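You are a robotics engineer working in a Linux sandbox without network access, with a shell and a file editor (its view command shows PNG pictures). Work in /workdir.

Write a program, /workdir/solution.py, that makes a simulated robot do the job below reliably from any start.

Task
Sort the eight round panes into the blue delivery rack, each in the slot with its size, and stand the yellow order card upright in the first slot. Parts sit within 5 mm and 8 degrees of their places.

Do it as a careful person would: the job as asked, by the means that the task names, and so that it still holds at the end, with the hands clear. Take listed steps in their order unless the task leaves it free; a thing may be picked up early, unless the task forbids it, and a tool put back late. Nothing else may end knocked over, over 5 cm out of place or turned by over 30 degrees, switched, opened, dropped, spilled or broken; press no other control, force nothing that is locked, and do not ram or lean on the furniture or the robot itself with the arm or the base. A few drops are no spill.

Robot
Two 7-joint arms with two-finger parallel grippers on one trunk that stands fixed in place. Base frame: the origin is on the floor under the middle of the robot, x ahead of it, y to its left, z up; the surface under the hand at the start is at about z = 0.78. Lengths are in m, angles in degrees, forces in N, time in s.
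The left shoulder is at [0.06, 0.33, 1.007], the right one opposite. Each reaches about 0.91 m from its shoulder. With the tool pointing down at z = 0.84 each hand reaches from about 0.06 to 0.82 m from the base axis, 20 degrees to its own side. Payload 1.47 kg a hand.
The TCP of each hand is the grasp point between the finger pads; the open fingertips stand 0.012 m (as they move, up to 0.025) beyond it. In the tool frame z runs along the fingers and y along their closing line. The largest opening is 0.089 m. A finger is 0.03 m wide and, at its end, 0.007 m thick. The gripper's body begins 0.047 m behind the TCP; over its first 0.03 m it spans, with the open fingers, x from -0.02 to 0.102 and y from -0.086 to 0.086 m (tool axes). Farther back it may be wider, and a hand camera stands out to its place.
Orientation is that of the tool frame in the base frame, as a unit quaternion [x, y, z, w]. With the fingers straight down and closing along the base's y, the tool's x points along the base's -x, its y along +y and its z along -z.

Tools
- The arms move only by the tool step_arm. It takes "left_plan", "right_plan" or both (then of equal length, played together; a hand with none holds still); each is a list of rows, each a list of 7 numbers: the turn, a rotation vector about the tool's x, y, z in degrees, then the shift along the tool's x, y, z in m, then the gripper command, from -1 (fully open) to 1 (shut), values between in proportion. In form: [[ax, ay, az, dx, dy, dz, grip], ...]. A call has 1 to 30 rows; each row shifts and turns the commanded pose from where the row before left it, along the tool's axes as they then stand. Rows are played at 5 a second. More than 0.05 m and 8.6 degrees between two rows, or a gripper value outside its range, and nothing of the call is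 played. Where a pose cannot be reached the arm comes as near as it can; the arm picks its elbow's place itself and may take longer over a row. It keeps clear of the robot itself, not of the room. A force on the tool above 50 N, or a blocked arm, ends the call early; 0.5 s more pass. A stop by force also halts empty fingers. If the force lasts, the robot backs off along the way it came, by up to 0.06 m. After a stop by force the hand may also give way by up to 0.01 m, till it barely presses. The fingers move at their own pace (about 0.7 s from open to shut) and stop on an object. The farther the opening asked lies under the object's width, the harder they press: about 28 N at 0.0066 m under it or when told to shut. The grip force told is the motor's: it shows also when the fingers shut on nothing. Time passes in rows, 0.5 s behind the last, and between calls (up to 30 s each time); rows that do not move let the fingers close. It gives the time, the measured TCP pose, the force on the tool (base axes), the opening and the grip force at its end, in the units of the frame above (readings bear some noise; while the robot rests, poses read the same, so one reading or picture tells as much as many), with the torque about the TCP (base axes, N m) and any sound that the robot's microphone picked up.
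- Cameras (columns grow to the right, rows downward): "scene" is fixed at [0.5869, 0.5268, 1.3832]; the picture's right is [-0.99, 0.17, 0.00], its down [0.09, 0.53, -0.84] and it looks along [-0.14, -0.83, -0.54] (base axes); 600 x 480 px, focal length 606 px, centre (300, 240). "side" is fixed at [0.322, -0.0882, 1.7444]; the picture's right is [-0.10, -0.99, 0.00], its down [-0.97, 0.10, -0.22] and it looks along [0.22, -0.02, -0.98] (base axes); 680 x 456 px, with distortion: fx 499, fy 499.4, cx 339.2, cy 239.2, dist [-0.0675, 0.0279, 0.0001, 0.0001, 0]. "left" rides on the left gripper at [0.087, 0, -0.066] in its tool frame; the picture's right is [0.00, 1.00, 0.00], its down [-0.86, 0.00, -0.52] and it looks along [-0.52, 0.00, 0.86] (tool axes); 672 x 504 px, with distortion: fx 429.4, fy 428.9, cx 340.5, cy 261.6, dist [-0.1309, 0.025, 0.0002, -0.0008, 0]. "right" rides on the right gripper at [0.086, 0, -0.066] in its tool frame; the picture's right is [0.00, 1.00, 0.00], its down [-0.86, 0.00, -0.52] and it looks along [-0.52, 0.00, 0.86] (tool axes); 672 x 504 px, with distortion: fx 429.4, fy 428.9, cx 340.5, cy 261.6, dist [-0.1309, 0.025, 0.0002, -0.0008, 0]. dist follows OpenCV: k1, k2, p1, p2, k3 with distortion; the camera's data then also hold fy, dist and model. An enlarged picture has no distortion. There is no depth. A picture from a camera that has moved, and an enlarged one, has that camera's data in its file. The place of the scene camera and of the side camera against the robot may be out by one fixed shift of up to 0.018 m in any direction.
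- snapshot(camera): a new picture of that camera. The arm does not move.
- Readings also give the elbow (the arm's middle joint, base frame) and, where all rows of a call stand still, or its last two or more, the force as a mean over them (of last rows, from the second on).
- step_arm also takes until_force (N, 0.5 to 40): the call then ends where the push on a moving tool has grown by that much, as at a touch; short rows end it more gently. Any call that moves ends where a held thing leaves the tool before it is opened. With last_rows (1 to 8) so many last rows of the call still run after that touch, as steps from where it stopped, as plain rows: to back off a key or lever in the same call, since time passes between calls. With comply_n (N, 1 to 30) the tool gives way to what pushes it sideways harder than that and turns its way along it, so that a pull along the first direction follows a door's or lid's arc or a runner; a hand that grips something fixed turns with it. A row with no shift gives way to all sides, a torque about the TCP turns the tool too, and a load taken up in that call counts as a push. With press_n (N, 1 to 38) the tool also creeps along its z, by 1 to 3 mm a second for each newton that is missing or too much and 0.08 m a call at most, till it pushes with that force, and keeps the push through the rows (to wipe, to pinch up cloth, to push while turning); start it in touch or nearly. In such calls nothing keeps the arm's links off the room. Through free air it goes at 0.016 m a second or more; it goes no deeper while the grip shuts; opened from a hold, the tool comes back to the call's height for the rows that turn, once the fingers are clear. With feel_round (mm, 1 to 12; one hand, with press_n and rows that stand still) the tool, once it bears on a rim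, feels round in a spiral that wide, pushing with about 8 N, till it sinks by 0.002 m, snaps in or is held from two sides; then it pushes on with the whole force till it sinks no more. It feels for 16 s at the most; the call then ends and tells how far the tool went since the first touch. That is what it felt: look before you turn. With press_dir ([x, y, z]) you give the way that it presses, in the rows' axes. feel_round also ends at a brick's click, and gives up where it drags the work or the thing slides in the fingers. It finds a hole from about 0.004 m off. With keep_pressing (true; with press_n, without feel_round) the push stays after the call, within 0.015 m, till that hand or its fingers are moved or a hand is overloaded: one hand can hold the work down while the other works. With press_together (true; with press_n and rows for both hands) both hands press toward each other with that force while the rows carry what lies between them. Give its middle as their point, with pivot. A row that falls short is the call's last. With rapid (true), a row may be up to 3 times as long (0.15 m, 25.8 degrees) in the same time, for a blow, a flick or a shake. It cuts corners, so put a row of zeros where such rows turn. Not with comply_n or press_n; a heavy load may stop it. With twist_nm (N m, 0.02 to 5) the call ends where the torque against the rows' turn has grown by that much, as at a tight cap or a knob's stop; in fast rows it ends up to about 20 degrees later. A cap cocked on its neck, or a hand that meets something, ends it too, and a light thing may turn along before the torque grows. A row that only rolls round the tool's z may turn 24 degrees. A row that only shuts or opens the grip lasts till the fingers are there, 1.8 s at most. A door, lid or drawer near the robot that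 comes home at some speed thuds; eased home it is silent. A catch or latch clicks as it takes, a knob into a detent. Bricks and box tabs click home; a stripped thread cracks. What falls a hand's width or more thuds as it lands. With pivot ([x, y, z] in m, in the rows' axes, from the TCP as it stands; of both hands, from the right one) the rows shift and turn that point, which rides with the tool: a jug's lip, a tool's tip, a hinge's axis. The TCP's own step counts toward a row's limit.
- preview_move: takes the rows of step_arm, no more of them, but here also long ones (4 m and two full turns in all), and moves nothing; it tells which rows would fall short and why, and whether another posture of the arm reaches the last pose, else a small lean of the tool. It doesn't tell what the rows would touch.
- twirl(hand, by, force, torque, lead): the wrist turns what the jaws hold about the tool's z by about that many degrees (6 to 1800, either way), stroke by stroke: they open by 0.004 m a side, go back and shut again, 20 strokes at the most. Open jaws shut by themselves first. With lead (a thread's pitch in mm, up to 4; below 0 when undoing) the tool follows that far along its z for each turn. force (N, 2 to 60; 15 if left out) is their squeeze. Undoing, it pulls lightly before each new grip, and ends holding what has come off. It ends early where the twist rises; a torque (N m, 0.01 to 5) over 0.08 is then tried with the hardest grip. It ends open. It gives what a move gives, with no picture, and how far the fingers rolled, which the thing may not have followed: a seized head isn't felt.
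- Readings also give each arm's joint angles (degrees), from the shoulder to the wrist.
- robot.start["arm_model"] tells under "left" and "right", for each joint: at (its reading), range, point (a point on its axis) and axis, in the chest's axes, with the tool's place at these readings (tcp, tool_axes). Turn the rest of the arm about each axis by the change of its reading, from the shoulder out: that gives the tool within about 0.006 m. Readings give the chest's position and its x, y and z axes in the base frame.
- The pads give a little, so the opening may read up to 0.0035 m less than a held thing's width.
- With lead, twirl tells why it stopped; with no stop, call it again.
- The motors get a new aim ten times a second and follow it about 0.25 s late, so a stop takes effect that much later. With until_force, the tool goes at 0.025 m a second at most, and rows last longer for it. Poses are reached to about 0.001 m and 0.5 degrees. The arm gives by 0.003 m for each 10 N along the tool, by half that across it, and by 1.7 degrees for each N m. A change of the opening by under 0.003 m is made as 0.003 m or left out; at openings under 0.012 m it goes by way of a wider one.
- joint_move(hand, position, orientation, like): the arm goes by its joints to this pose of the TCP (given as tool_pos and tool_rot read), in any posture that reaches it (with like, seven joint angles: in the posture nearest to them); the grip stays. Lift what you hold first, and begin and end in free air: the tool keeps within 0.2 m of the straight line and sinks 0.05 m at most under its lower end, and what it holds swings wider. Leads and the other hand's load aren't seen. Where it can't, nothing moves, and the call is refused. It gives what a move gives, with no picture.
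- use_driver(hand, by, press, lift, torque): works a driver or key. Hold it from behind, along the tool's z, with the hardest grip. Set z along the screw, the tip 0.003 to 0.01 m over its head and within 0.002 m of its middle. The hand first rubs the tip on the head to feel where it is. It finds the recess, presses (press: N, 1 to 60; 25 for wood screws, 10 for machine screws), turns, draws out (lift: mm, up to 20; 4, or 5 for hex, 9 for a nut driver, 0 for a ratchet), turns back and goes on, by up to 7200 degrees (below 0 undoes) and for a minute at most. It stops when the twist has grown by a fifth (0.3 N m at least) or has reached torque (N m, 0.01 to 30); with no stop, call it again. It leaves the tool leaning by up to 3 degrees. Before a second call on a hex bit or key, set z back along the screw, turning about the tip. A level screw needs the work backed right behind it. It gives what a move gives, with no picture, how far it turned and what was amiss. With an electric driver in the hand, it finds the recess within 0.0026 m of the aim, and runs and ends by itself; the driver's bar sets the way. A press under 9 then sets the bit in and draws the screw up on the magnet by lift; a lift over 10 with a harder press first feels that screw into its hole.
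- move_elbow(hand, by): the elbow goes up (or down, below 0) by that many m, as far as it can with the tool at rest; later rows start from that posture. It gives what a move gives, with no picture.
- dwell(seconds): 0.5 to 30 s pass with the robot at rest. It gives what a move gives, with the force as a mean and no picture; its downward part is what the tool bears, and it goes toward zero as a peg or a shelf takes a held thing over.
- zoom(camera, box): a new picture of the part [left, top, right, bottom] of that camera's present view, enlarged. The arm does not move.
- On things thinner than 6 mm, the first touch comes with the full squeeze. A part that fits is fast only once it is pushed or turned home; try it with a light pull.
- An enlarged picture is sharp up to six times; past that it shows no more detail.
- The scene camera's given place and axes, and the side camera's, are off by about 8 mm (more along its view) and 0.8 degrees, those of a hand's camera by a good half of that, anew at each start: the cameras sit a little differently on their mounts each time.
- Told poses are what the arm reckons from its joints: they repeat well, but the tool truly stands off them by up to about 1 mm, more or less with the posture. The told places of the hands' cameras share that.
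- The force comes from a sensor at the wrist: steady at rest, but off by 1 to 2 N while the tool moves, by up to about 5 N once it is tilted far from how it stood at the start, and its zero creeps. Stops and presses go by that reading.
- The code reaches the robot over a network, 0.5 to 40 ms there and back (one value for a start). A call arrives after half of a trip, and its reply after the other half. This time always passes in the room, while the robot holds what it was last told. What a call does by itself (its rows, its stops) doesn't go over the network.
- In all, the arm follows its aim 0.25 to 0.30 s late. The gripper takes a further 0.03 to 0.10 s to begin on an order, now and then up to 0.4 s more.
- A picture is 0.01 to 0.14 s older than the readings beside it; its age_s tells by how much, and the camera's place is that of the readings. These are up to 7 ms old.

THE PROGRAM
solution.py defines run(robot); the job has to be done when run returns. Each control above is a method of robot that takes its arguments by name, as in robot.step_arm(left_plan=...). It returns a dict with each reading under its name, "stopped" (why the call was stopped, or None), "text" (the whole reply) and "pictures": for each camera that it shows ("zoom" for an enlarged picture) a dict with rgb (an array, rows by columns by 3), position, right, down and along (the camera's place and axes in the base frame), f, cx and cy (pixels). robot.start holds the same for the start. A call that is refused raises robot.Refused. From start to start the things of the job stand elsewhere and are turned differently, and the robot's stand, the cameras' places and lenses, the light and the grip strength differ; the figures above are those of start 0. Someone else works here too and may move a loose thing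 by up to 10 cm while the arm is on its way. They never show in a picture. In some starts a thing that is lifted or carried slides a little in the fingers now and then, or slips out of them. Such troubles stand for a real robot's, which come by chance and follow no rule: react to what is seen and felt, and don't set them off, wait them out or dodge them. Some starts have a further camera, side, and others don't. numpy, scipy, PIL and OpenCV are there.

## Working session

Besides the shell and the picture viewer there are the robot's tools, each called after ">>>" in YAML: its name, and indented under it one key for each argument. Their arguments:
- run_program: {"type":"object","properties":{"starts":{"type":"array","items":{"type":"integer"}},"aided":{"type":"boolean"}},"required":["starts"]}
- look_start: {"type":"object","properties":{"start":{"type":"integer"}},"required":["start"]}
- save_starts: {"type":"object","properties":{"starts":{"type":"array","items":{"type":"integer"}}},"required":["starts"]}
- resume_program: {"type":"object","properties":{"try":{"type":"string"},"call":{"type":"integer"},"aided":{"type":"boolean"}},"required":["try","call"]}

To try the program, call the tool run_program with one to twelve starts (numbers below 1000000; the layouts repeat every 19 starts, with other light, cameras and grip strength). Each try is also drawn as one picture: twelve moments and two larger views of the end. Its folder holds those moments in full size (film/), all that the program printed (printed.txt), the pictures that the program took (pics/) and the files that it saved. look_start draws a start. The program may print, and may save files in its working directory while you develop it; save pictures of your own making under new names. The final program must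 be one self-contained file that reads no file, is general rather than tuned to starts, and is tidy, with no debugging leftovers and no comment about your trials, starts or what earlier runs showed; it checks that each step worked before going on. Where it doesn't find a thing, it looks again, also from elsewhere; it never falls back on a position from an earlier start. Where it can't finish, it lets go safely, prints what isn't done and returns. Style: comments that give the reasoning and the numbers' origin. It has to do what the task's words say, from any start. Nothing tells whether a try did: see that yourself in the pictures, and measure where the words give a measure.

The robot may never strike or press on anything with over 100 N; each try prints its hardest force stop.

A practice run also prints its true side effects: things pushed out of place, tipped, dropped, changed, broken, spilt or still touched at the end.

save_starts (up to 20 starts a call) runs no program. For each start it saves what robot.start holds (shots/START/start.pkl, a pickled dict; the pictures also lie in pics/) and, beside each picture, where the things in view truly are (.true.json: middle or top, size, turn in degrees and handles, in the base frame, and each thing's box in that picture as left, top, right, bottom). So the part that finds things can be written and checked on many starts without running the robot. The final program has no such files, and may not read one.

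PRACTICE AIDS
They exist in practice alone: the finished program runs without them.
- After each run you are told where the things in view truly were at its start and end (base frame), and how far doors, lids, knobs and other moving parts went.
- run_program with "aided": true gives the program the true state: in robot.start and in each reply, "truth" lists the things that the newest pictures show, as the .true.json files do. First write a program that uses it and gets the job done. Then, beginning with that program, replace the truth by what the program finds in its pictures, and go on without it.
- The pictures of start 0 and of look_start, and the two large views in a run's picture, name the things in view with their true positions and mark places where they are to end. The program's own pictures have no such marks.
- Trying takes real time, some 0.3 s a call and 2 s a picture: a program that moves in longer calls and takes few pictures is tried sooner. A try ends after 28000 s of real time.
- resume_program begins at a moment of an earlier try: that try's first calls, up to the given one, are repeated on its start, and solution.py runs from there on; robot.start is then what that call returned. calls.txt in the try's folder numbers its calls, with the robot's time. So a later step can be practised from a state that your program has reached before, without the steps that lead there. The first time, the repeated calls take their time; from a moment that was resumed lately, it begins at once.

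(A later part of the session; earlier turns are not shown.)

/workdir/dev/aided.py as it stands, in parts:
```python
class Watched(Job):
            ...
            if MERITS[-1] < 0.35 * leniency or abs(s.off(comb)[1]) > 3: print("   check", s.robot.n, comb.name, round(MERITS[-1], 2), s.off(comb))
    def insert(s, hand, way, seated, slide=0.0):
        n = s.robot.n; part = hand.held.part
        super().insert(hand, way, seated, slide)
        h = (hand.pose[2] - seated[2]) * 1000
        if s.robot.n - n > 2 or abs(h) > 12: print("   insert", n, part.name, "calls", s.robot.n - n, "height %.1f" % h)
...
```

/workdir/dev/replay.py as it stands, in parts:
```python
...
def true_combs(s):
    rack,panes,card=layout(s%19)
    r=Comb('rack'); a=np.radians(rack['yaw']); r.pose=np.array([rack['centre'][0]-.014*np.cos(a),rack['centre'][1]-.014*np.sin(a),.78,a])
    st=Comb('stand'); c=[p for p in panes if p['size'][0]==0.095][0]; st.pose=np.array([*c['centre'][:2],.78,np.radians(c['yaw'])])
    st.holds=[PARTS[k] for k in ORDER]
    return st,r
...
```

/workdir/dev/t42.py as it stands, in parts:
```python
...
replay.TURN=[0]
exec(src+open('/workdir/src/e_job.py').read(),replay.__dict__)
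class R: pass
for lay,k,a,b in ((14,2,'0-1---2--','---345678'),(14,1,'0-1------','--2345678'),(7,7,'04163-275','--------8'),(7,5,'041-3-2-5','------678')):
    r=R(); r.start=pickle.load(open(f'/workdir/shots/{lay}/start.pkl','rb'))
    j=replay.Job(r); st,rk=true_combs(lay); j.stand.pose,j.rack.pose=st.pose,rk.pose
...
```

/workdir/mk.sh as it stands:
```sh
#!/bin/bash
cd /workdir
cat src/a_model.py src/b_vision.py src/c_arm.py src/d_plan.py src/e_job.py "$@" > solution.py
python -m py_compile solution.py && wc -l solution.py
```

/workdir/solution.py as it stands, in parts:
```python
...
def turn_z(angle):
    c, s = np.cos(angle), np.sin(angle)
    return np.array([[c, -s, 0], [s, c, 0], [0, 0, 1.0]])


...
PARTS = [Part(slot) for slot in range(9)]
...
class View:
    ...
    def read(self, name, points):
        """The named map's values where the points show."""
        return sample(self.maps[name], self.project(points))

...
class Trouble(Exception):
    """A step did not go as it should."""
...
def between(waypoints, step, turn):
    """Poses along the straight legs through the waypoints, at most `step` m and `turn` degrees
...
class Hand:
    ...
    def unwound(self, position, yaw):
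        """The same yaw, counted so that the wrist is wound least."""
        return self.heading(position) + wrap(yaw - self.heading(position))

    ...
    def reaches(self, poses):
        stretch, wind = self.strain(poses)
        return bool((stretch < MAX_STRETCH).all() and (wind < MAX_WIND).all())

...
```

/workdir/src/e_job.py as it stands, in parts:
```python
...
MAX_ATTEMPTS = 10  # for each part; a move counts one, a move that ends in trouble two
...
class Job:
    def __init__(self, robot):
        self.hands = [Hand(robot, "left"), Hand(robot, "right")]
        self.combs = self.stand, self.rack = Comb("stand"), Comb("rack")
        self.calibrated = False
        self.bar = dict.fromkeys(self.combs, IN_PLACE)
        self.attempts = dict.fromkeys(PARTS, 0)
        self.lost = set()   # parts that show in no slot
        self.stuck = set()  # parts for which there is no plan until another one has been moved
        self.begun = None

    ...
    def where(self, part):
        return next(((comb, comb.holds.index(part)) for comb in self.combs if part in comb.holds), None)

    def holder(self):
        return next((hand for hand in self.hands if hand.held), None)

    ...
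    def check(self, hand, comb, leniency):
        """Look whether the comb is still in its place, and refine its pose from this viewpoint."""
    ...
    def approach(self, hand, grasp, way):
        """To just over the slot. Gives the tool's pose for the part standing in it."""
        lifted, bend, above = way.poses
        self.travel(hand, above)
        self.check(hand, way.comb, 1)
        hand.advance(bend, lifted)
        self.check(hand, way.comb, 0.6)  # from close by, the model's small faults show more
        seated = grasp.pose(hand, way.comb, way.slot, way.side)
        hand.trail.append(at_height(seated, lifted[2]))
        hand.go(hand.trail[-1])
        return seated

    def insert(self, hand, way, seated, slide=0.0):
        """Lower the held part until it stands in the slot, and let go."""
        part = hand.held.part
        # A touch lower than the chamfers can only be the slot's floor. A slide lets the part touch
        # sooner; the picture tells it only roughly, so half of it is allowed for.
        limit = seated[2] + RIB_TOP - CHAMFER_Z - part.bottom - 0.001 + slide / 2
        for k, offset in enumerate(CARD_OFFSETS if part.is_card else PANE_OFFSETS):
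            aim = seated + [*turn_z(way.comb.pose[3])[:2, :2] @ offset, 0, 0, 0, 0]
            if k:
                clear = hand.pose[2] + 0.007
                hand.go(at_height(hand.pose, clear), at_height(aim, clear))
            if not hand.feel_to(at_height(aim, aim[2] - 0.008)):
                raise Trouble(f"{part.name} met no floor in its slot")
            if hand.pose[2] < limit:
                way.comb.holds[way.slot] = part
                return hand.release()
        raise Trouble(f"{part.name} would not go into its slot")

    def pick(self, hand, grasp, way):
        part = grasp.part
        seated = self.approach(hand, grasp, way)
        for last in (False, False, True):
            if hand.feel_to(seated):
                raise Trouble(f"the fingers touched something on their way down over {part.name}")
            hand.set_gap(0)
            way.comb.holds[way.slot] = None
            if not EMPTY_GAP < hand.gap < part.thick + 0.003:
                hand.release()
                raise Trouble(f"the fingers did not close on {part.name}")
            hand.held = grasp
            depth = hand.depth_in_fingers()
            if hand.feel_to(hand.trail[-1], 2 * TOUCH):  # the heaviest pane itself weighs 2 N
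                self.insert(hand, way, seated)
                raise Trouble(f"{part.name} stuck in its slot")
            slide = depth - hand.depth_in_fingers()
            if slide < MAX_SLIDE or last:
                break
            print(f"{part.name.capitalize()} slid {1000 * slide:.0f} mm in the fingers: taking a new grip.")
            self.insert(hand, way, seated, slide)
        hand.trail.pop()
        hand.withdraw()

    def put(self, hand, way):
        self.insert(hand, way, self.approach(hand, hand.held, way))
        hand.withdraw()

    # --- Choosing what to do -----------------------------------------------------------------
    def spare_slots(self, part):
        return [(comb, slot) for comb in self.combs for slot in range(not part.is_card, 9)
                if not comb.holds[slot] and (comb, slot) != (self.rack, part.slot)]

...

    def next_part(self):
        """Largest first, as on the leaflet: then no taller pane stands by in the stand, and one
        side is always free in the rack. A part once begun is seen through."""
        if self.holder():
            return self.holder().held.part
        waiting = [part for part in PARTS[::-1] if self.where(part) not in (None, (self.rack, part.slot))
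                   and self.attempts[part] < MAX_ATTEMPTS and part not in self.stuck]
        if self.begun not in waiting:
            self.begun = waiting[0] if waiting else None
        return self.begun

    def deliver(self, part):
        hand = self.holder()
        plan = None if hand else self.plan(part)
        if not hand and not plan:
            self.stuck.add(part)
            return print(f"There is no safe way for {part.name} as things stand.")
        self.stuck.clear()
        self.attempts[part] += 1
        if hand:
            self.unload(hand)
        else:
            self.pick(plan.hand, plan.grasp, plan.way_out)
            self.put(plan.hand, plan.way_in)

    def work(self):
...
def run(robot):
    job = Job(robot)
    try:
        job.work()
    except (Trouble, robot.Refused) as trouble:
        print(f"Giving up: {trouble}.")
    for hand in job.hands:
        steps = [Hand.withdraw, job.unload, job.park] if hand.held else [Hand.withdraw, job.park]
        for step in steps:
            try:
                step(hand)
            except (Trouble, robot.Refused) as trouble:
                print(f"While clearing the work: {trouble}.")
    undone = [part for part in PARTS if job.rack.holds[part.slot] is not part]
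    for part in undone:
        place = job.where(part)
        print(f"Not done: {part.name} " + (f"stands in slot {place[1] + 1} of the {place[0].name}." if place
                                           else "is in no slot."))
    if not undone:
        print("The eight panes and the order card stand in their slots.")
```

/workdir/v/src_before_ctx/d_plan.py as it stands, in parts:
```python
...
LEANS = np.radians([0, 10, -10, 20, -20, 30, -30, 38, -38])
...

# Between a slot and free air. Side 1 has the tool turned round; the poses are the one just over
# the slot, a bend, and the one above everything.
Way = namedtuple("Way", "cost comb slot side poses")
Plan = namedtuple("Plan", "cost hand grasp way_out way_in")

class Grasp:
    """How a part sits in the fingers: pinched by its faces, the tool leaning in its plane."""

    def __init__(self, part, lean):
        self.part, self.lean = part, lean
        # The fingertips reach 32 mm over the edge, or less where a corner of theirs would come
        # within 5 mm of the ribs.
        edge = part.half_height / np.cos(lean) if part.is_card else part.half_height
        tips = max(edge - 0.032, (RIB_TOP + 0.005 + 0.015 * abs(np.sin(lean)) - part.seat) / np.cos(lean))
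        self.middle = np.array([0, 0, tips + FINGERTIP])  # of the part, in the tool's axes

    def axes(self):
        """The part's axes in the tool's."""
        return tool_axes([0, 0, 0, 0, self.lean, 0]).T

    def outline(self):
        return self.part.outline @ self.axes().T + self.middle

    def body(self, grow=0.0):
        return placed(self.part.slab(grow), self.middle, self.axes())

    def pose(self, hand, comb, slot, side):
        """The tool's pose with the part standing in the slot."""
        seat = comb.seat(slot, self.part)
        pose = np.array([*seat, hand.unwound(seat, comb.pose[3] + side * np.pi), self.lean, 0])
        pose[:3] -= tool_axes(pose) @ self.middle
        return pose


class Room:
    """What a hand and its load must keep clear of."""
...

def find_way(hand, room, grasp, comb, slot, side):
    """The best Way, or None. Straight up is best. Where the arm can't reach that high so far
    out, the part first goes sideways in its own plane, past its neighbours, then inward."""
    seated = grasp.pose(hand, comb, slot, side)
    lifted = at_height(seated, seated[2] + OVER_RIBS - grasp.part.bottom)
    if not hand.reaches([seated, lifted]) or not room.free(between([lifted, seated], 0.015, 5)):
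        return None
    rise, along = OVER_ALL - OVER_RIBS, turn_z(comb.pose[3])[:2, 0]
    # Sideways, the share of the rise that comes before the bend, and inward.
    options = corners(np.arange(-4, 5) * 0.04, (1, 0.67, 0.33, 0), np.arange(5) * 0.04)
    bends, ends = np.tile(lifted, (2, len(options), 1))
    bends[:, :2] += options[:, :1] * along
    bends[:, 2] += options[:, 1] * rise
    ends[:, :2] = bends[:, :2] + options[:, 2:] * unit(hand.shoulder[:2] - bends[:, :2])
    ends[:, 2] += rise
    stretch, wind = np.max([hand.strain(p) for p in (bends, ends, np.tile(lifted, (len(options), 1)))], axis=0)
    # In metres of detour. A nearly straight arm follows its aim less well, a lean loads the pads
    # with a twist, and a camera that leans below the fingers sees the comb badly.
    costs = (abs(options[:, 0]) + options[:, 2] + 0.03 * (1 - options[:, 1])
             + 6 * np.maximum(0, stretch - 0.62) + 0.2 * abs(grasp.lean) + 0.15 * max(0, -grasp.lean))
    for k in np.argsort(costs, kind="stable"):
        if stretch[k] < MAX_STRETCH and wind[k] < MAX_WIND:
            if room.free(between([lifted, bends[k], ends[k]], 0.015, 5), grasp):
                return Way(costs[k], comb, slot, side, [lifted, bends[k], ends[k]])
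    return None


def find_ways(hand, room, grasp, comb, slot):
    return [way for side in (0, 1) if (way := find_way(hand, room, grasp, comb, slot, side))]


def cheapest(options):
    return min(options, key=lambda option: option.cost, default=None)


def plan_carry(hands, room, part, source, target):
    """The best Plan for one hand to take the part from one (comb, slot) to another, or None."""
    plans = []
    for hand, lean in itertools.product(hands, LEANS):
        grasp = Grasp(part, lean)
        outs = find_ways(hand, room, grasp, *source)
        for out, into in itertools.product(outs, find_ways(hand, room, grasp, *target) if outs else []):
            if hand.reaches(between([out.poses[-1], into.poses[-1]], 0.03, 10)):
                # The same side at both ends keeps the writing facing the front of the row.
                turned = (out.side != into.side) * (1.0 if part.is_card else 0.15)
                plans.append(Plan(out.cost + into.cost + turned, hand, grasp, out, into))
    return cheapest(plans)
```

```bash
cd /workdir; cp solution.py v/solution_014.py; python - <<'E'
def sub(f,a,b):
    s=open(f).read(); assert s.count(a)==1,(f,a,s.count(a)); open(f,'w').write(s.replace(a,b))
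P='src/d_plan.py'; J='src/e_job.py'
sub(P,'''# Between a slot and free air. Side 1 has the tool turned round; the poses are the one just over
# the slot, a bend, and the one above everything.
Way = namedtuple("Way", "cost comb slot side poses")
''','''# Where a part stands; `backward` if its writing faces away from the card's end of the row.
Place = namedtuple("Place", "comb slot backward")
# Between a place and free air: the pose just over the slot, a bend, and the pose above everything.
Way = namedtuple("Way", "cost place poses")
''')
sub(P,'''    """How a part sits in the fingers: pinched by its faces, the tool leaning in its plane."""

    def __init__(self, part, lean):
        self.part, self.lean = part, lean
''','''    """How a part sits in the fingers: pinched by its faces, the tool leaning in its plane and
    either way round."""

    def __init__(self, part, lean, turned):
        self.part, self.lean, self.turned = part, lean, turned
''')
sub(P,'''    def pose(self, hand, comb, slot, side):
        """The tool's pose with the part standing in the slot."""
        seat = comb.seat(slot, self.part)
        pose = np.array([*seat, hand.unwound(seat, comb.pose[3] + side * np.pi), self.lean, 0])
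''','''    def pose(self, hand, place):
        """The tool's pose with the part standing in that place."""
        seat = place.comb.seat(place.slot, self.part)
        yaw = place.comb.pose[3] + np.pi * (self.turned != place.backward)
        pose = np.array([*seat, hand.unwound(seat, yaw), self.lean, 0])
''')
sub(P,'def find_way(hand, room, grasp, comb, slot, side):','def find_way(hand, room, grasp, place):')
sub(P,'seated = grasp.pose(hand, comb, slot, side)','seated = grasp.pose(hand, place)')
sub(P,'turn_z(comb.pose[3])[:2, 0]','turn_z(place.comb.pose[3])[:2, 0]')
sub(P,'Way(costs[k], comb, slot, side, [','Way(costs[k], place, [')
s=open(P).read(); s=s[:s.index('def find_ways(')]+'''def cheapest(options):
    return min(filter(None, options), key=lambda option: option.cost, default=None)


def plan_carry(hands, room, part, source, target):
    """The best Plan for one hand to take the part from one place to another, or None."""
    plans = []
    for hand, lean, turned in itertools.product(hands, LEANS, (False, True)):
        grasp = Grasp(part, lean, turned)
        out = find_way(hand, room, grasp, source)
        into = out and find_way(hand, room, grasp, target)
        if into and hand.reaches(between([out.poses[-1], into.poses[-1]], 0.03, 10)):
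            plans.append(Plan(out.cost + into.cost, hand, grasp, out, into))
    return cheapest(plans)
'''
open(P,'w').write(s)

sub(J,'''        self.attempts = dict.fromkeys(PARTS, 0)
''','''        self.attempts = dict.fromkeys(PARTS, 0)
        self.backward = dict.fromkeys(PARTS, False)
''')
sub(J,'''        return next(((comb, comb.holds.index(part)) for comb in self.combs if part in comb.holds), None)
''','''        return next((Place(comb, comb.holds.index(part), self.backward[part])
                     for comb in self.combs if part in comb.holds), None)

    def is_home(self, part):
        return self.rack.holds[part.slot] is part
''')
sub(J,'''        self.check(hand, way.comb, 1)
''','''        self.check(hand, way.place.comb, 1)
''')
sub(J,'self.check(hand, way.comb, 0.6)','self.check(hand, way.place.comb, 0.6)')
sub(J,'grasp.pose(hand, way.comb, way.slot, way.side)','grasp.pose(hand, way.place)')
sub(J,'def insert(self, hand, way, seated, slide=0.0):','def insert(self, hand, place, seated, slide=0.0):')
sub(J,'turn_z(way.comb.pose[3])[:2, :2] @ offset','turn_z(place.comb.pose[3])[:2, :2] @ offset')
sub(J,'''                way.comb.holds[way.slot] = part
''','''                place.comb.holds[place.slot], self.backward[part] = part, place.backward
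''')
sub(J,'''        part = grasp.part
        seated = self.approach''','''        part, place = grasp.part, way.place
        seated = self.approach''')
sub(J,'way.comb.holds[way.slot] = None','place.comb.holds[place.slot] = None')
sub(J,'''                self.insert(hand, way, seated)
''','''                self.insert(hand, place, seated)
''')
sub(J,'self.insert(hand, way, seated, slide)','self.insert(hand, place, seated, slide)')
sub(J,'self.insert(hand, way, self.approach','self.insert(hand, way.place, self.approach')
s=open(J).read(); a=s.index('    def spare_slots('); b=s.index('    def next_part(')
s=s[:a]+'''    def spare_places(self, part):
        return [Place(comb, slot, backward) for comb in self.combs for slot in range(0 if part.is_card else 1, 9)
                for backward in (False, True) if not comb.holds[slot] and (comb, slot) != (self.rack, part.slot)]

    def plan_home(self, part, backward):
        """Straight to the part's own slot, or else to a spare one from where the other hand or
        another grip gets it there."""
        if self.rack.holds[part.slot]:
            return None
        room, source, home = Room(self.combs, part), self.where(part), Place(self.rack, part.slot, backward)
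        if direct := plan_carry(self.hands, room, part, source, home):
            return direct
        plans = []
        for place in self.spare_places(part):
            first = plan_carry(self.hands, room, part, source, place)
            if first and (second := plan_carry(self.hands, room, part, place, home)):
                plans.append(first._replace(cost=first.cost + second.cost))
        return cheapest(plans)

    def plan_room(self, part):
        """A move that takes another part out of this one's way."""
        def hinders(other, place):
            # In its slot, or so near and so much taller that the hand, which spans two slots to
            # each side, has no room.
            return any(comb is place.comb and abs(slot - place.slot) < np.clip(other.slot - part.slot, 1, 3)
                       for comb, slot in (self.where(part)[:2], (self.rack, part.slot)))

        for other in PARTS[::-1]:
            source = self.where(other)
            if other is not part and source and hinders(other, source):
                room = Room(self.combs, other)
                if plan := cheapest(plan_carry(self.hands, room, other, source, place)
                                    for place in self.spare_places(other) if not hinders(other, place)):
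                    return plan
        return None

    def unload(self, hand):
        """Stand the held part in its own slot or, where that keeps failing, in any other."""
        part = hand.held.part
        room, way = Room(self.combs, part), None
        if self.attempts[part] <= MAX_ATTEMPTS // 2 and not self.rack.holds[part.slot]:
            way = find_way(hand, room, hand.held, Place(self.rack, part.slot, False))
        way = way or cheapest(find_way(hand, room, hand.held, place) for place in self.spare_places(part))
        if not way:
            raise Trouble(f"no slot is within reach for {part.name}")
        self.put(hand, way)

'''+s[b:]
open(J,'w').write(s)
sub(J,'''if self.where(part) not in (None, (self.rack, part.slot))
''','''if self.where(part) and not self.is_home(part)
''')
sub(J,'''        hand = self.holder()
        plan = None if hand else self.plan(part)
        if not hand and not plan:
            self.stuck.add(part)
            return print(f"There is no safe way for {part.name} as things stand.")
        self.stuck.clear()
        self.attempts[part] += 1
        if hand:
            self.unload(hand)
        else:
            self.pick(plan.hand, plan.grasp, plan.way_out)
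            self.put(plan.hand, plan.way_in)
''','''        """One move for this part's sake. It ends with its writing to the front if it possibly can."""
        if hand := self.holder():
            self.attempts[part] += 1
            self.unload(hand)
        elif plan := self.plan_home(part, False) or self.plan_home(part, True) or self.plan_room(part):
            self.attempts[part] += 1
            self.stuck.clear()
            self.pick(plan.hand, plan.grasp, plan.way_out)
            self.put(plan.hand, plan.way_in)
        else:
            print(f"There is no safe way for {part.name} as things stand.")
            self.stuck.add(part)
''')
sub(J,'''    undone = [part for part in PARTS if job.rack.holds[part.slot] is not part]
''','''    undone = [part for part in PARTS if not job.is_home(part)]
''')
sub(J,'''        print(f"Not done: {part.name} " + (f"stands in slot {place[1] + 1} of the {place[0].name}." if place
                                           else "is in no slot."))
''','''        state = f"stands in slot {place.slot + 1} of the {place.comb.name}" if place else "is in no slot"
        print(f"Not done: {part.name} {state}.")
''')
E
./mk.sh; awk 'length>120{print FILENAME": "FNR": "length}' solution.py
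cat > dev/t40.py <<'E'
# the planner on the layouts, optionally with the combs shifted or the parts scrambled
from replay import *
import replay
exec(open('/workdir/src/e_job.py').read(),replay.__dict__)
class R: pass
mode=sys.argv[2] if len(sys.argv)>2 else ''
rng=np.random.default_rng(int(sys.argv[1]))
for lay in range(int(sys.argv[1]),19,2):
    r=R(); r.start=pickle.load(open(f'/workdir/shots/{lay}/start.pkl','rb'))
    j=replay.Job(r); st,rk=true_combs(lay); j.stand.pose,j.rack.pose=st.pose,rk.pose; j.stand.holds=list(st.holds)
    if mode=='mix':
        j.stand.holds=[PARTS[0]]+[None]*8
        for p,k in zip(PARTS[1:],rng.permutation(16)): j.combs[k//8].holds[1+k%8]=p
    out=[]; t0=time.time()
    def pick(hand,grasp,way): way.place.comb.holds[way.place.slot]=None; j.p=grasp.part; j.w=way; j.g=grasp
    def put(hand,way):
        pl=way.place; assert not pl.comb.holds[pl.slot]; pl.comb.holds[pl.slot]=j.p; j.backward[j.p]=pl.backward
        out.append(f"{j.p.slot}{hand.name[0]}{np.degrees(j.g.lean):+.0f}{'' if pl[:2]==(j.rack,j.p.slot) else '>'+pl.comb.name[0]+str(pl.slot)}{'B' if pl.backward else ''}({way.cost+j.w.cost:.2f})")
    j.pick,j.put=pick,put
    while part:=j.next_part(): j.deliver(part)
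    print(lay,*(out if not mode else [len(out),'moves']),'%.0fs'%(time.time()-t0),'backward',sum(j.backward.values()),'' if all(map(j.is_home,PARTS)) else 'FAIL',flush=True)
E
(python dev/t40.py 0 > v/t40c.txt &  python dev/t40.py 1 > v/t40d.txt; wait); cat v/t40c.txt v/t40d.txt | sort -n
(python dev/t40.py 0 mix > v/t40c.txt &  python dev/t40.py 1 mix > v/t40d.txt; wait); cat v/t40c.txt v/t40d.txt | sort -n
```

```text
1128 solution.py
0 8r+10(0.11) 7r+20(0.18) 6r+0(0.04) 5r+20(0.21) 4r+0(0.00) 3r+0(0.04) 2r+0(0.10) 1r+0(0.00) 0r+0(0.00) 2s backward 0 
1 8l+0(0.04) 7l+0(0.04) 6l+0(0.04) 5l+0(0.04) 4r+0(0.00) 3r+0(0.04) 2l+10(0.09) 1r+0(0.00) 0r+0(0.02) 2s backward 0 
2 8l+0(0.00) 7l+0(0.00) 6l+0(0.00) 5l+0(0.04) 4r+0(0.04) 3l+0(0.10) 2l+10(0.14) 1r+0(0.05) 0r+0(0.00) 2s backward 0 
3 8l+10(0.08) 7l+10(0.11) 6r+0(0.06) 5l+20(0.14) 4r+0(0.00) 3r+0(0.08) 2r-10(0.20) 1r+0(0.00) 0r+0(0.00) 1s backward 0 
4 8r+0(0.04) 7r+0(0.10) 6r+0(0.00) 5r+10(0.12) 4r+0(0.00) 3r+0(0.00) 2r+0(0.04) 1r+0(0.00) 0r+0(0.00) 2s backward 0 
5 8r+0(0.00) 7r+0(0.04) 6r+0(0.00) 5r+0(0.05) 4r+0(0.00) 3r+0(0.00) 2r+0(0.00) 1r+0(0.00) 0r+0(0.00) 2s backward 0 
6 8r+10(0.20) 7r+38(0.34) 6r+0(0.05) 5l+20(0.35) 4r+0(0.00) 3l+0(0.06) 2l+0(0.00) 1l+0(0.00) 0l+0(0.00) 2s backward 0 
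7 8r+0(0.06) 7r+20(0.43) 6r+0(0.00) 5l+20>s3(0.18) 5r+0(0.00) 4r+0(0.00) 3r+0(0.00) 2r+0(0.06) 1r+0(0.00) 0r+0(0.00) 3s backward 0 
8 8r+20(0.18) 7r+38(0.27) 6r+0(0.09) 5r+38(0.32) 4r+0(0.04) 3r+10(0.11) 2r+20(0.18) 1r+0(0.04) 0r+0(0.00) 1s backward 0 
9 8r+38(0.41) 7l+30(0.32) 6r+10(0.18) 5l+20(0.18) 4r+0(0.04) 3l+0(0.04) 2l+0(0.00) 1l+0(0.00) 0l+0(0.00) 1s backward 0 
10 8l+0(0.04) 7l+0(0.10) 6r+0(0.09) 5l+10(0.23) 4r+0(0.00) 3r+10(0.11) 2r+20(0.21) 1r+0(0.00) 0r+0(0.00) 2s backward 0 
11 8l+10(0.13) 7l+0(0.08) 6l+0(0.04) 5l+0(0.00) 4l+0(0.00) 3l+0(0.00) 2l+0(0.00) 1l+0(0.00) 0l+0(0.00) 2s backward 0 
12 8r+30(0.25) 7l+30(0.30) 6r+20(0.18) 5l+10(0.13) 4l+0(0.06) 3l+0(0.04) 2l+0(0.00) 1l+0(0.00) 0l+0(0.00) 1s backward 0 
13 8l+0(0.02) 7l+0(0.15) 6l+0(0.00) 5l+0(0.22) 4l+0(0.04) 3l+0(0.04) 2l+0(0.06) 1l+0(0.10) 0l+10(0.11) 1s backward 0 
14 8l+0(0.05) 7l+10(0.18) 6l+0(0.08) 5l+30(0.27) 4l+20(0.24) 3l+30(0.40) 2l+0>s1B(0.04) 2r+20(0.18) 1l+0>s1B(0.00) 1r+10(0.17) 0r+0(0.17) 6s backward 0 
15 8l+0(0.00) 7l+0(0.00) 6l+0(0.00) 5l+0(0.00) 4l+0(0.05) 3r+0(0.00) 2r+0(0.04) 1r+0(0.00) 0r+0(0.00) 2s backward 0 
16 8l+38(0.31) 7l+38(0.27) 6r+0(0.05) 5l+30(0.21) 4r+0(0.00) 3r+0(0.06) 2l+10(0.12) 1r+0(0.00) 0r+0(0.00) 2s backward 0 
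17 8r+0(0.18) 7l+20(0.20) 6r+0(0.00) 5l+20(0.14) 4r+0(0.00) 3r+0(0.00) 2l+0(0.04) 1r+0(0.00) 0l+0(0.00) 2s backward 0 
18 8r+0(0.06) 7r+10(0.11) 6r+0(0.00) 5r+10(0.12) 4r+0(0.00) 3r+0(0.00) 2r+0(0.04) 1r+0(0.00) 0r+0(0.00) 2s backward 0 
0 14 moves 9s backward 0 
There is no safe way for the 105 mm pane as things stand.
There is no safe way for the 105 mm pane as things stand.
There is no safe way for the 105 mm pane as things stand.
There is no safe way for the 105 mm pane as things stand.
There is no safe way for the 105 mm pane as things stand.
There is no safe way for the 105 mm pane as things stand.
There is no safe way for the 105 mm pane as things stand.
There is no safe way for the 105 mm pane as things stand.
There is no safe way for the 105 mm pane as things stand.
There is no safe way for the 105 mm pane as things stand.
There is no safe way for the 105 mm pane as things stand.
There is no safe way for the 105 mm pane as things stand.
There is no safe way for the 115 mm pane as things stand.
There is no safe way for the 115 mm pane as things stand.
There is no safe way for the 115 mm pane as things stand.
There is no safe way for the 115 mm pane as things stand.
There is no safe way for the 115 mm pane as things stand.
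There is no safe way for the 115 mm pane as things stand.
There is no safe way for the 115 mm pane as things stand.
There is no safe way for the 115 mm pane as things stand.
There is no safe way for the 115 mm pane as things stand.
There is no safe way for the 115 mm pane as things stand.
There is no safe way for the 115 mm pane as things stand.
There is no safe way for the 115 mm pane as things stand.
There is no safe way for the 115 mm pane as things stand.
There is no safe way for the 115 mm pane as things stand.
There is no safe way for the 115 mm pane as things stand.
There is no safe way for the 115 mm pane as things stand.
There is no safe way for the 125 mm pane as things stand.
There is no safe way for the 125 mm pane as things stand.
There is no safe way for the 125 mm pane as things stand.
There is no safe way for the 125 mm pane as things stand.
There is no safe way for the 125 mm pane as things stand.
There is no safe way for the 125 mm pane as things stand.
There is no safe way for the 125 mm pane as things stand.
There is no safe way for the 125 mm pane as things stand.
There is no safe way for the 125 mm pane as things stand.
There is no safe way for the 125 mm pane as things stand.
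There is no safe way for the 125 mm pane as things stand.
There is no safe way for the 125 mm pane as things stand.
There is no safe way for the 125 mm pane as things stand.
There is no safe way for the 125 mm pane as things stand.
There is no safe way for the 125 mm pane as things stand.
There is no safe way for the 125 mm pane as things stand.
There is no safe way for the 125 mm pane as things stand.
There is no safe way for the 125 mm pane as things stand.
There is no safe way for the 125 mm pane as things stand.
There is no safe way for the 125 mm pane as things stand.
There is no safe way for the 125 mm pane as things stand.
There is no safe way for the 125 mm pane as things stand.
There is no safe way for the 125 mm pane as things stand.
There is no safe way for the 125 mm pane as things stand.
There is no safe way for the 125 mm pane as things stand.
There is no safe way for the 125 mm pane as things stand.
There is no safe way for the 125 mm pane as things stand.
There is no safe way for the 125 mm pane as things stand.
There is no safe way for the 125 mm pane as things stand.
There is no safe way for the 125 mm pane as things stand.
There is no safe way for the 125 mm pane as things stand.
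There is no safe way for the 125 mm pane as things stand.
There is no safe way for the 125 mm pane as things stand.
There is no safe way for the 135 mm pane as things stand.
There is no safe way for the 135 mm pane as things stand.
There is no safe way for the 135 mm pane as things stand.
There is no safe way for the 135 mm pane as things stand.
There is no safe way for the 135 mm pane as things stand.
There is no safe way for the 135 mm pane as things stand.
There is no safe way for the 135 mm pane as things stand.
There is no safe way for the 135 mm pane as things stand.
There is no safe way for the 135 mm pane as things stand.
There is no safe way for the 135 mm pane as things stand.
There is no safe way for the 135 mm pane as things stand.
There is no safe way for the 135 mm pane as things stand.
There is no safe way for the 135 mm pane as things stand.
There is no safe way for the 135 mm pane as things stand.
There is no safe way for the 135 mm pane as things stand.
There is no safe way for the 135 mm pane as things stand.
There is no safe way for the 135 mm pane as things stand.
There is no safe way for the 135 mm pane as things stand.
There is no safe way for the 135 mm pane as things stand.
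There is no safe way for the 135 mm pane as things stand.
There is no safe way for the 135 mm pane as things stand.
There is no safe way for the 135 mm pane as things stand.
There is no safe way for the 145 mm pane as things stand.
There is no safe way for the 145 mm pane as things stand.
There is no safe way for the 145 mm pane as things stand.
There is no safe way for the 95 mm pane as things stand.
1 37 moves 52s backward 0 FAIL
2 16 moves 15s backward 0 
3 16 moves 10s backward 0 
4 16 moves 17s backward 0 
5 33 moves 47s backward 0 FAIL
6 13 moves 5s backward 0 
7 8 moves 3s backward 0 
8 10 moves 2s backward 0 
9 16 moves 11s backward 0 
10 17 moves 18s backward 0 
11 15 moves 14s backward 0 
12 13 moves 6s backward 0 
13 11 moves 5s backward 0 
14 20 moves 15s backward 0 
15 10 moves 4s backward 0 
16 16 moves 20s backward 0 
17 13 moves 18s backward 0 
18 20 moves 15s backward 0 
```

```bash
cd /workdir; sed -e "s/\*(out if not mode else \[len(out),'moves'\])/a,*out/" -e "s/    out=\[\]; t0/    replay.print=lambda *a:out.append('!'+a[0].split()[7]); a=' '.join(''.join(str(p.slot) if p else '-' for p in c.holds) for c in j.combs)\n    if lay not in (1,5): continue\n    out=[]; t0/" dev/t40.py > dev/t43.py; python dev/t43.py 1 mix
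```

```text
1 0-1--67-3 -8-4-2-5- 8r+0(0.05) !135 6l+0(0.04) !135 8r+0>r2(0.00) !115 8r+0(0.00) !135 8r+0>r2(0.00) !115 8r+0(0.00) !135 8r+0>r2(0.00) !115 8r+0(0.00) !135 8r+0>r2(0.00) !115 8r+0(0.00) !135 8r+0>r2(0.00) !115 8r+0(0.00) !135 8r+0>r2(0.00) !115 8r+0(0.00) !135 8r+0>r2(0.00) !115 8r+0(0.00) !135 8r+0>r2(0.00) !115 8r+0(0.00) !135 8r+0>r2(0.00) !115 8r+0(0.00) !135 8r+0>r2(0.00) 5r+0>s1(0.00) 7l+0(0.04) 8r+10>s3(0.07) 4r+0(0.00) 3l+10(0.07) 7r+0>r8(0.00) 6l+0>s5(0.04) 4l+0>s7(0.04) 2r+0(0.00) 7r+0(0.00) 6l+0(0.04) 4l+0(0.04) 8l+0>s5(0.00) 5l+0>s7(0.00) 1r+0(0.00) 0r+0(0.02) 49s backward 0 FAIL
5 06------8 -3712-45- 8r+10(0.08) !135 !125 8r+0>s2(0.00) 5r+0(0.00) 8r+0(0.00) 7r+0(0.00) !125 8r+0>s2(0.00) 7r+0>s3(0.00) !105 8r+0(0.00) 7r+0(0.00) !125 8r+0>s2(0.00) 7r+0>s3(0.00) !105 8r+0(0.00) 7r+0(0.00) !125 8r+0>s2(0.00) 7r+0>s3(0.00) !105 8r+0(0.00) 7r+0(0.00) !125 8r+0>s2(0.00) 7r+0>s3(0.00) !105 8r+0(0.00) 7r+0(0.00) !125 8r+0>s2(0.00) 7r+0>s3(0.00) 8r+0(0.00) 7r+0(0.00) !125 1l+30>s4(0.21) 3r+0(0.00) !125 5r+0>s2(0.00) 2r+0(0.00) !125 5r+0(0.00) !125 1r+0(0.00) !125 6l+0>s3(0.00) 0r+0(0.00) !125 46s backward 0 FAIL
```

```bash
cd /workdir; sed -i 's/def insert(s, hand, way, seated/def insert(s, hand, place, seated/; s/super().insert(hand, way, seated/super().insert(hand, place, seated/' dev/aided.py; ./mk.sh
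```

```text
1128 solution.py
```

>>> run_program:
  starts: [41,42,43,44,45,46,47,48,49,52]

```text
start 41: the program ran to its end; ended at 493 s after 278 calls; force stops 0; side effects: none; picture: runs/015_start41/film.png
truly, at the start (base frame, m): delivery rack middle [0.574, -0.169, 0.809], turned -10.0 degrees; round pane middle [0.435, 0.134, 0.854], turned -91.0 degrees; round pane middle [0.466, 0.133, 0.837], turned -91.0 degrees; round pane middle [0.497, 0.132, 0.866], turned -91.0 degrees; round pane middle [0.528, 0.132, 0.849], turned -91.0 degrees; round pane middle [0.559, 0.131, 0.878], turned -91.0 degrees; round pane middle [0.59, 0.131, 0.843], turned -91.0 degrees; round pane middle [0.621, 0.13, 0.872], turned -91.0 degrees; round pane middle [0.652, 0.129, 0.86], turned -91.0 degrees; order card middle [0.404, 0.134, 0.842], turned -91.0 degrees; pane stand middle [0.528, 0.132, 0.809], turned -91.0 degrees
truly, at the end (base frame, m): delivery rack middle [0.574, -0.169, 0.809], turned -10.0 degrees; round pane middle [0.56, -0.166, 0.854], turned -10.0 degrees; round pane middle [0.543, -0.258, 0.837], turned -10.0 degrees; round pane middle [0.571, -0.106, 0.866], turned -10.0 degrees; round pane middle [0.554, -0.198, 0.849], turned -10.0 degrees; round pane middle [0.582, -0.045, 0.878], turned -10.0 degrees; round pane middle [0.549, -0.228, 0.843], turned -10.0 degrees; round pane middle [0.576, -0.075, 0.872], turned -10.0 degrees; round pane middle [0.565, -0.137, 0.86], turned -10.0 degrees; order card middle [0.538, -0.288, 0.842], turned -10.0 degrees
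Looking again: the rack does not show where it stood.
The 115 mm pane slid 12 mm in the fingers: taking a new grip.
The eight panes and the order card stand in their slots.

start 42: the program ran to its end; ended at 445 s after 238 calls; force stops 0; side effects: none; picture: runs/015_start42/film.png
truly, at the start (base frame, m): delivery rack middle [0.474, -0.219, 0.809], turned 82.0 degrees; round pane middle [0.403, 0.082, 0.854], turned -100.0 degrees; round pane middle [0.434, 0.077, 0.837], turned -100.0 degrees; round pane middle [0.464, 0.072, 0.866], turned -100.0 degrees; round pane middle [0.495, 0.066, 0.849], turned -100.0 degrees; round pane middle [0.525, 0.061, 0.878], turned -100.0 degrees; round pane middle [0.556, 0.055, 0.843], turned -100.0 degrees; round pane middle [0.586, 0.05, 0.872], turned -100.0 degrees; round pane middle [0.617, 0.044, 0.86], turned -100.0 degrees; order card middle [0.372, 0.088, 0.842], turned -100.0 degrees; pane stand middle [0.495, 0.066, 0.809], turned -100.0 degrees
truly, at the end (base frame, m): delivery rack middle [0.474, -0.219, 0.809], turned 82.0 degrees; round pane middle [0.472, -0.233, 0.854], turned 82.0 degrees; round pane middle [0.565, -0.246, 0.837], turned 82.0 degrees; round pane middle [0.411, -0.224, 0.866], turned 82.0 degrees; round pane middle [0.502, -0.237, 0.849], turned 82.0 degrees; round pane middle [0.349, -0.214, 0.878], turned 82.0 degrees; round pane middle [0.534, -0.242, 0.843], turned 82.0 degrees; round pane middle [0.38, -0.219, 0.872], turned 82.0 degrees; round pane middle [0.441, -0.228, 0.86], turned 82.0 degrees; order card middle [0.595, -0.251, 0.842], turned 81.0 degrees
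The eight panes and the order card stand in their slots.

start 43: the program ran to its end; ended at 416 s after 236 calls; force stops 0; side effects: none; picture: runs/015_start43/film.png
truly, at the start (base frame, m): delivery rack middle [0.467, -0.241, 0.809], turned -7.0 degrees; round pane middle [0.373, 0.077, 0.854], turned -103.0 degrees; round pane middle [0.403, 0.07, 0.837], turned -103.0 degrees; round pane middle [0.433, 0.063, 0.866], turned -103.0 degrees; round pane middle [0.463, 0.055, 0.849], turned -103.0 degrees; round pane middle [0.493, 0.048, 0.878], turned -103.0 degrees; round pane middle [0.523, 0.041, 0.843], turned -103.0 degrees; round pane middle [0.553, 0.034, 0.872], turned -103.0 degrees; round pane middle [0.584, 0.026, 0.86], turned -103.0 degrees; order card middle [0.342, 0.084, 0.842], turned -103.0 degrees; pane stand middle [0.463, 0.055, 0.809], turned -103.0 degrees
truly, at the end (base frame, m): delivery rack middle [0.467, -0.241, 0.809], turned -7.0 degrees; round pane middle [0.453, -0.239, 0.854], turned -6.0 degrees; round pane middle [0.442, -0.332, 0.837], turned -7.0 degrees; round pane middle [0.46, -0.178, 0.866], turned -7.0 degrees; round pane middle [0.449, -0.27, 0.849], turned -7.0 degrees; round pane middle [0.468, -0.116, 0.878], turned -7.0 degrees; round pane middle [0.446, -0.3, 0.843], turned -7.0 degrees; round pane middle [0.464, -0.147, 0.872], turned -7.0 degrees; round pane middle [0.457, -0.208, 0.86], turned -6.0 degrees; order card middle [0.44, -0.362, 0.842], turned -7.0 degrees
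The eight panes and the order card stand in their slots.

start 44: the program ran to its end; ended at 448 s after 256 calls; force stops 0; side effects: none; picture: runs/015_start44/film.png
truly, at the start (base frame, m): delivery rack middle [0.492, -0.182, 0.809], turned -126.0 degrees; round pane middle [0.444, 0.085, 0.854], turned -76.0 degrees; round pane middle [0.474, 0.092, 0.837], turned -76.0 degrees; round pane middle [0.504, 0.1, 0.866], turned -76.0 degrees; round pane middle [0.534, 0.107, 0.849], turned -76.0 degrees; round pane middle [0.564, 0.114, 0.878], turned -76.0 degrees; round pane middle [0.594, 0.122, 0.843], turned -76.0 degrees; round pane middle [0.625, 0.129, 0.872], turned -76.0 degrees; round pane middle [0.655, 0.136, 0.86], turned -76.0 degrees; order card middle [0.414, 0.078, 0.842], turned -76.0 degrees; pane stand middle [0.534, 0.107, 0.809], turned -76.0 degrees; leaflet middle [0.812, -0.038, 0.913], turned -93.0 degrees
truly, at the end (base frame, m): delivery rack middle [0.492, -0.182, 0.809], turned -126.0 degrees; round pane middle [0.5, -0.171, 0.854], turned -126.0 degrees; round pane middle [0.425, -0.116, 0.837], turned -126.0 degrees; round pane middle [0.55, -0.208, 0.866], turned -126.0 degrees; round pane middle [0.475, -0.152, 0.849], turned -126.0 degrees; round pane middle [0.6, -0.245, 0.878], turned -126.0 degrees; round pane middle [0.45, -0.134, 0.843], turned -126.0 degrees; round pane middle [0.575, -0.226, 0.872], turned -126.0 degrees; round pane middle [0.525, -0.19, 0.86], turned -126.0 degrees; order card middle [0.4, -0.097, 0.842], turned -126.0 degrees
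The 145 mm pane slid 16 mm in the fingers: taking a new grip.
The 95 mm pane slid 26 mm in the fingers: taking a new grip.
The eight panes and the order card stand in their slots.

start 45: the program ran to its end; ended at 493 s after 260 calls; force stops 0; side effects: none; picture: runs/015_start45/film.png
truly, at the start (base frame, m): delivery rack middle [0.565, -0.275, 0.809], turned 96.0 degrees; round pane middle [0.488, -0.083, 0.854], turned -68.0 degrees; round pane middle [0.517, -0.071, 0.837], turned -68.0 degrees; round pane middle [0.546, -0.06, 0.866], turned -68.0 degrees; round pane middle [0.574, -0.048, 0.849], turned -68.0 degrees; round pane middle [0.603, -0.036, 0.878], turned -68.0 degrees; round pane middle [0.632, -0.024, 0.843], turned -68.0 degrees; round pane middle [0.66, -0.013, 0.872], turned -68.0 degrees; round pane middle [0.689, -0.001, 0.86], turned -68.0 degrees; order card middle [0.46, -0.095, 0.842], turned -68.0 degrees; pane stand middle [0.574, -0.048, 0.809], turned -68.0 degrees
truly, at the end (base frame, m): delivery rack middle [0.565, -0.275, 0.809], turned 96.0 degrees; round pane middle [0.567, -0.289, 0.854], turned 96.0 degrees; round pane middle [0.66, -0.279, 0.837], turned 96.0 degrees; round pane middle [0.506, -0.295, 0.866], turned 96.0 degrees; round pane middle [0.598, -0.285, 0.849], turned 97.0 degrees; round pane middle [0.444, -0.302, 0.877], turned 96.0 degrees; round pane middle [0.628, -0.282, 0.843], turned 96.0 degrees; round pane middle [0.475, -0.299, 0.872], turned 96.0 degrees; round pane middle [0.536, -0.292, 0.86], turned 96.0 degrees; order card middle [0.69, -0.275, 0.842], turned 96.0 degrees
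The eight panes and the order card stand in their slots.

start 46: the program ran to its end; ended at 447 s after 244 calls; force stops 0; side effects: none; picture: runs/015_start46/film.png
truly, at the start (base frame, m): delivery rack middle [0.555, -0.191, 0.809], turned 156.0 degrees; round pane middle [0.502, 0.099, 0.854], turned -99.0 degrees; round pane middle [0.532, 0.094, 0.837], turned -99.0 degrees; round pane middle [0.563, 0.089, 0.866], turned -99.0 degrees; round pane middle [0.594, 0.084, 0.849], turned -99.0 degrees; round pane middle [0.624, 0.079, 0.878], turned -99.0 degrees; round pane middle [0.655, 0.074, 0.843], turned -99.0 degrees; round pane middle [0.685, 0.069, 0.872], turned -99.0 degrees; round pane middle [0.716, 0.064, 0.86], turned -99.0 degrees; order card middle [0.471, 0.104, 0.842], turned -99.0 degrees; pane stand middle [0.594, 0.084, 0.809], turned -99.0 degrees
truly, at the end (base frame, m): delivery rack middle [0.555, -0.191, 0.809], turned 156.0 degrees; round pane middle [0.568, -0.197, 0.854], turned 156.0 degrees; round pane middle [0.606, -0.113, 0.837], turned 156.0 degrees; round pane middle [0.543, -0.253, 0.866], turned 156.0 degrees; round pane middle [0.581, -0.168, 0.849], turned 156.0 degrees; round pane middle [0.517, -0.31, 0.878], turned 155.0 degrees; round pane middle [0.594, -0.14, 0.843], turned 156.0 degrees; round pane middle [0.53, -0.281, 0.872], turned 156.0 degrees; round pane middle [0.555, -0.225, 0.86], turned 156.0 degrees; order card middle [0.62, -0.085, 0.842], turned 155.0 degrees
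The eight panes and the order card stand in their slots.

start 47: the program ran to its end; ended at 426 s after 242 calls; force stops 0; side effects: none; picture: runs/015_start47/film.png
truly, at the start (base frame, m): delivery rack middle [0.547, -0.123, 0.809], turned -97.0 degrees; round pane middle [0.496, 0.119, 0.854], turned -73.0 degrees; round pane middle [0.526, 0.128, 0.837], turned -73.0 degrees; round pane middle [0.556, 0.137, 0.866], turned -73.0 degrees; round pane middle [0.585, 0.146, 0.849], turned -73.0 degrees; round pane middle [0.615, 0.156, 0.878], turned -73.0 degrees; round pane middle [0.644, 0.165, 0.843], turned -73.0 degrees; round pane middle [0.674, 0.174, 0.872], turned -73.0 degrees; round pane middle [0.704, 0.183, 0.86], turned -73.0 degrees; order card middle [0.467, 0.109, 0.842], turned -73.0 degrees; pane stand middle [0.585, 0.146, 0.809], turned -73.0 degrees
truly, at the end (base frame, m): delivery rack middle [0.547, -0.123, 0.809], turned -97.0 degrees; round pane middle [0.548, -0.109, 0.854], turned -97.0 degrees; round pane middle [0.456, -0.098, 0.837], turned -97.0 degrees; round pane middle [0.61, -0.116, 0.866], turned -97.0 degrees; round pane middle [0.517, -0.105, 0.849], turned -97.0 degrees; round pane middle [0.671, -0.124, 0.878], turned -97.0 degrees; round pane middle [0.487, -0.101, 0.843], turned -97.0 degrees; round pane middle [0.641, -0.12, 0.872], turned -97.0 degrees; round pane middle [0.579, -0.113, 0.86], turned -97.0 degrees; order card middle [0.426, -0.094, 0.842], turned -97.0 degrees
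The eight panes and the order card stand in their slots.

start 48: the program ran to its end; ended at 462 s after 240 calls; force stops 0; side effects: none; picture: runs/015_start48/film.png
truly, at the start (base frame, m): delivery rack middle [0.527, -0.181, 0.809], turned 74.0 degrees; round pane middle [0.442, 0.131, 0.854], turned -83.0 degrees; round pane middle [0.473, 0.135, 0.837], turned -83.0 degrees; round pane middle [0.503, 0.139, 0.866], turned -83.0 degrees; round pane middle [0.534, 0.142, 0.849], turned -83.0 degrees; round pane middle [0.565, 0.146, 0.878], turned -83.0 degrees; round pane middle [0.596, 0.149, 0.843], turned -83.0 degrees; round pane middle [0.627, 0.153, 0.872], turned -83.0 degrees; round pane middle [0.657, 0.157, 0.86], turned -83.0 degrees; order card middle [0.411, 0.128, 0.842], turned -83.0 degrees; pane stand middle [0.534, 0.142, 0.809], turned -83.0 degrees
truly, at the end (base frame, m): delivery rack middle [0.527, -0.181, 0.809], turned 74.0 degrees; round pane middle [0.524, -0.194, 0.854], turned 74.0 degrees; round pane middle [0.613, -0.22, 0.837], turned 74.0 degrees; round pane middle [0.464, -0.178, 0.866], turned 74.0 degrees; round pane middle [0.553, -0.203, 0.849], turned 74.0 degrees; round pane middle [0.404, -0.16, 0.878], turned 74.0 degrees; round pane middle [0.583, -0.211, 0.843], turned 74.0 degrees; round pane middle [0.434, -0.169, 0.872], turned 74.0 degrees; round pane middle [0.493, -0.186, 0.86], turned 74.0 degrees; order card middle [0.641, -0.228, 0.842], turned 74.0 degrees
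The eight panes and the order card stand in their slots.

start 49: the program ran to its end; ended at 407 s after 236 calls; force stops 0; side effects: none; picture: runs/015_start49/film.png
truly, at the start (base frame, m): delivery rack middle [0.489, -0.059, 0.809], turned -84.0 degrees; round pane middle [0.365, 0.179, 0.854], turned -100.0 degrees; round pane middle [0.396, 0.174, 0.837], turned -100.0 degrees; round pane middle [0.426, 0.169, 0.866], turned -100.0 degrees; round pane middle [0.457, 0.164, 0.849], turned -100.0 degrees; round pane middle [0.487, 0.158, 0.878], turned -100.0 degrees; round pane middle [0.518, 0.153, 0.843], turned -100.0 degrees; round pane middle [0.549, 0.148, 0.872], turned -100.0 degrees; round pane middle [0.579, 0.143, 0.86], turned -100.0 degrees; order card middle [0.335, 0.184, 0.842], turned -100.0 degrees; pane stand middle [0.457, 0.164, 0.809], turned -100.0 degrees; leaflet middle [0.768, 0.12, 0.913], turned -91.0 degrees
truly, at the end (base frame, m): delivery rack middle [0.489, -0.059, 0.809], turned -84.0 degrees; round pane middle [0.488, -0.045, 0.854], turned -84.0 degrees; round pane middle [0.396, -0.055, 0.837], turned -84.0 degrees; round pane middle [0.55, -0.038, 0.866], turned -84.0 degrees; round pane middle [0.457, -0.048, 0.849], turned -84.0 degrees; round pane middle [0.612, -0.031, 0.878], turned -84.0 degrees; round pane middle [0.426, -0.052, 0.843], turned -84.0 degrees; round pane middle [0.581, -0.035, 0.872], turned -84.0 degrees; round pane middle [0.519, -0.041, 0.86], turned -84.0 degrees; order card middle [0.365, -0.058, 0.842], turned -84.0 degrees
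The eight panes and the order card stand in their slots.

start 52: the program ran to its end; ended at 531 s after 290 calls; force stops 0; side effects: none; picture: runs/015_start52/film.png
truly, at the start (base frame, m): delivery rack middle [0.63, -0.055, 0.809], turned 39.0 degrees; round pane middle [0.527, 0.201, 0.854], turned -81.0 degrees; round pane middle [0.557, 0.206, 0.837], turned -81.0 degrees; round pane middle [0.588, 0.211, 0.866], turned -81.0 degrees; round pane middle [0.619, 0.216, 0.849], turned -81.0 degrees; round pane middle [0.649, 0.221, 0.878], turned -81.0 degrees; round pane middle [0.68, 0.225, 0.843], turned -81.0 degrees; round pane middle [0.71, 0.23, 0.872], turned -81.0 degrees; round pane middle [0.741, 0.235, 0.86], turned -81.0 degrees; order card middle [0.496, 0.196, 0.842], turned -81.0 degrees; pane stand middle [0.619, 0.216, 0.809], turned -81.0 degrees
truly, at the end (base frame, m): delivery rack middle [0.63, -0.055, 0.809], turned 39.0 degrees; round pane middle [0.619, -0.064, 0.855], turned 39.0 degrees; round pane middle [0.678, -0.137, 0.837], turned 39.0 degrees; round pane middle [0.581, -0.016, 0.866], turned 39.0 degrees; round pane middle [0.639, -0.089, 0.849], turned 39.0 degrees; round pane middle [0.542, 0.032, 0.878], turned 39.0 degrees; round pane middle [0.658, -0.112, 0.843], turned 39.0 degrees; round pane middle [0.561, 0.009, 0.872], turned 39.0 degrees; round pane middle [0.6, -0.04, 0.86], turned 39.0 degrees; order card middle [0.697, -0.159, 0.842], turned 39.0 degrees
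The eight panes and the order card stand in their slots.
```

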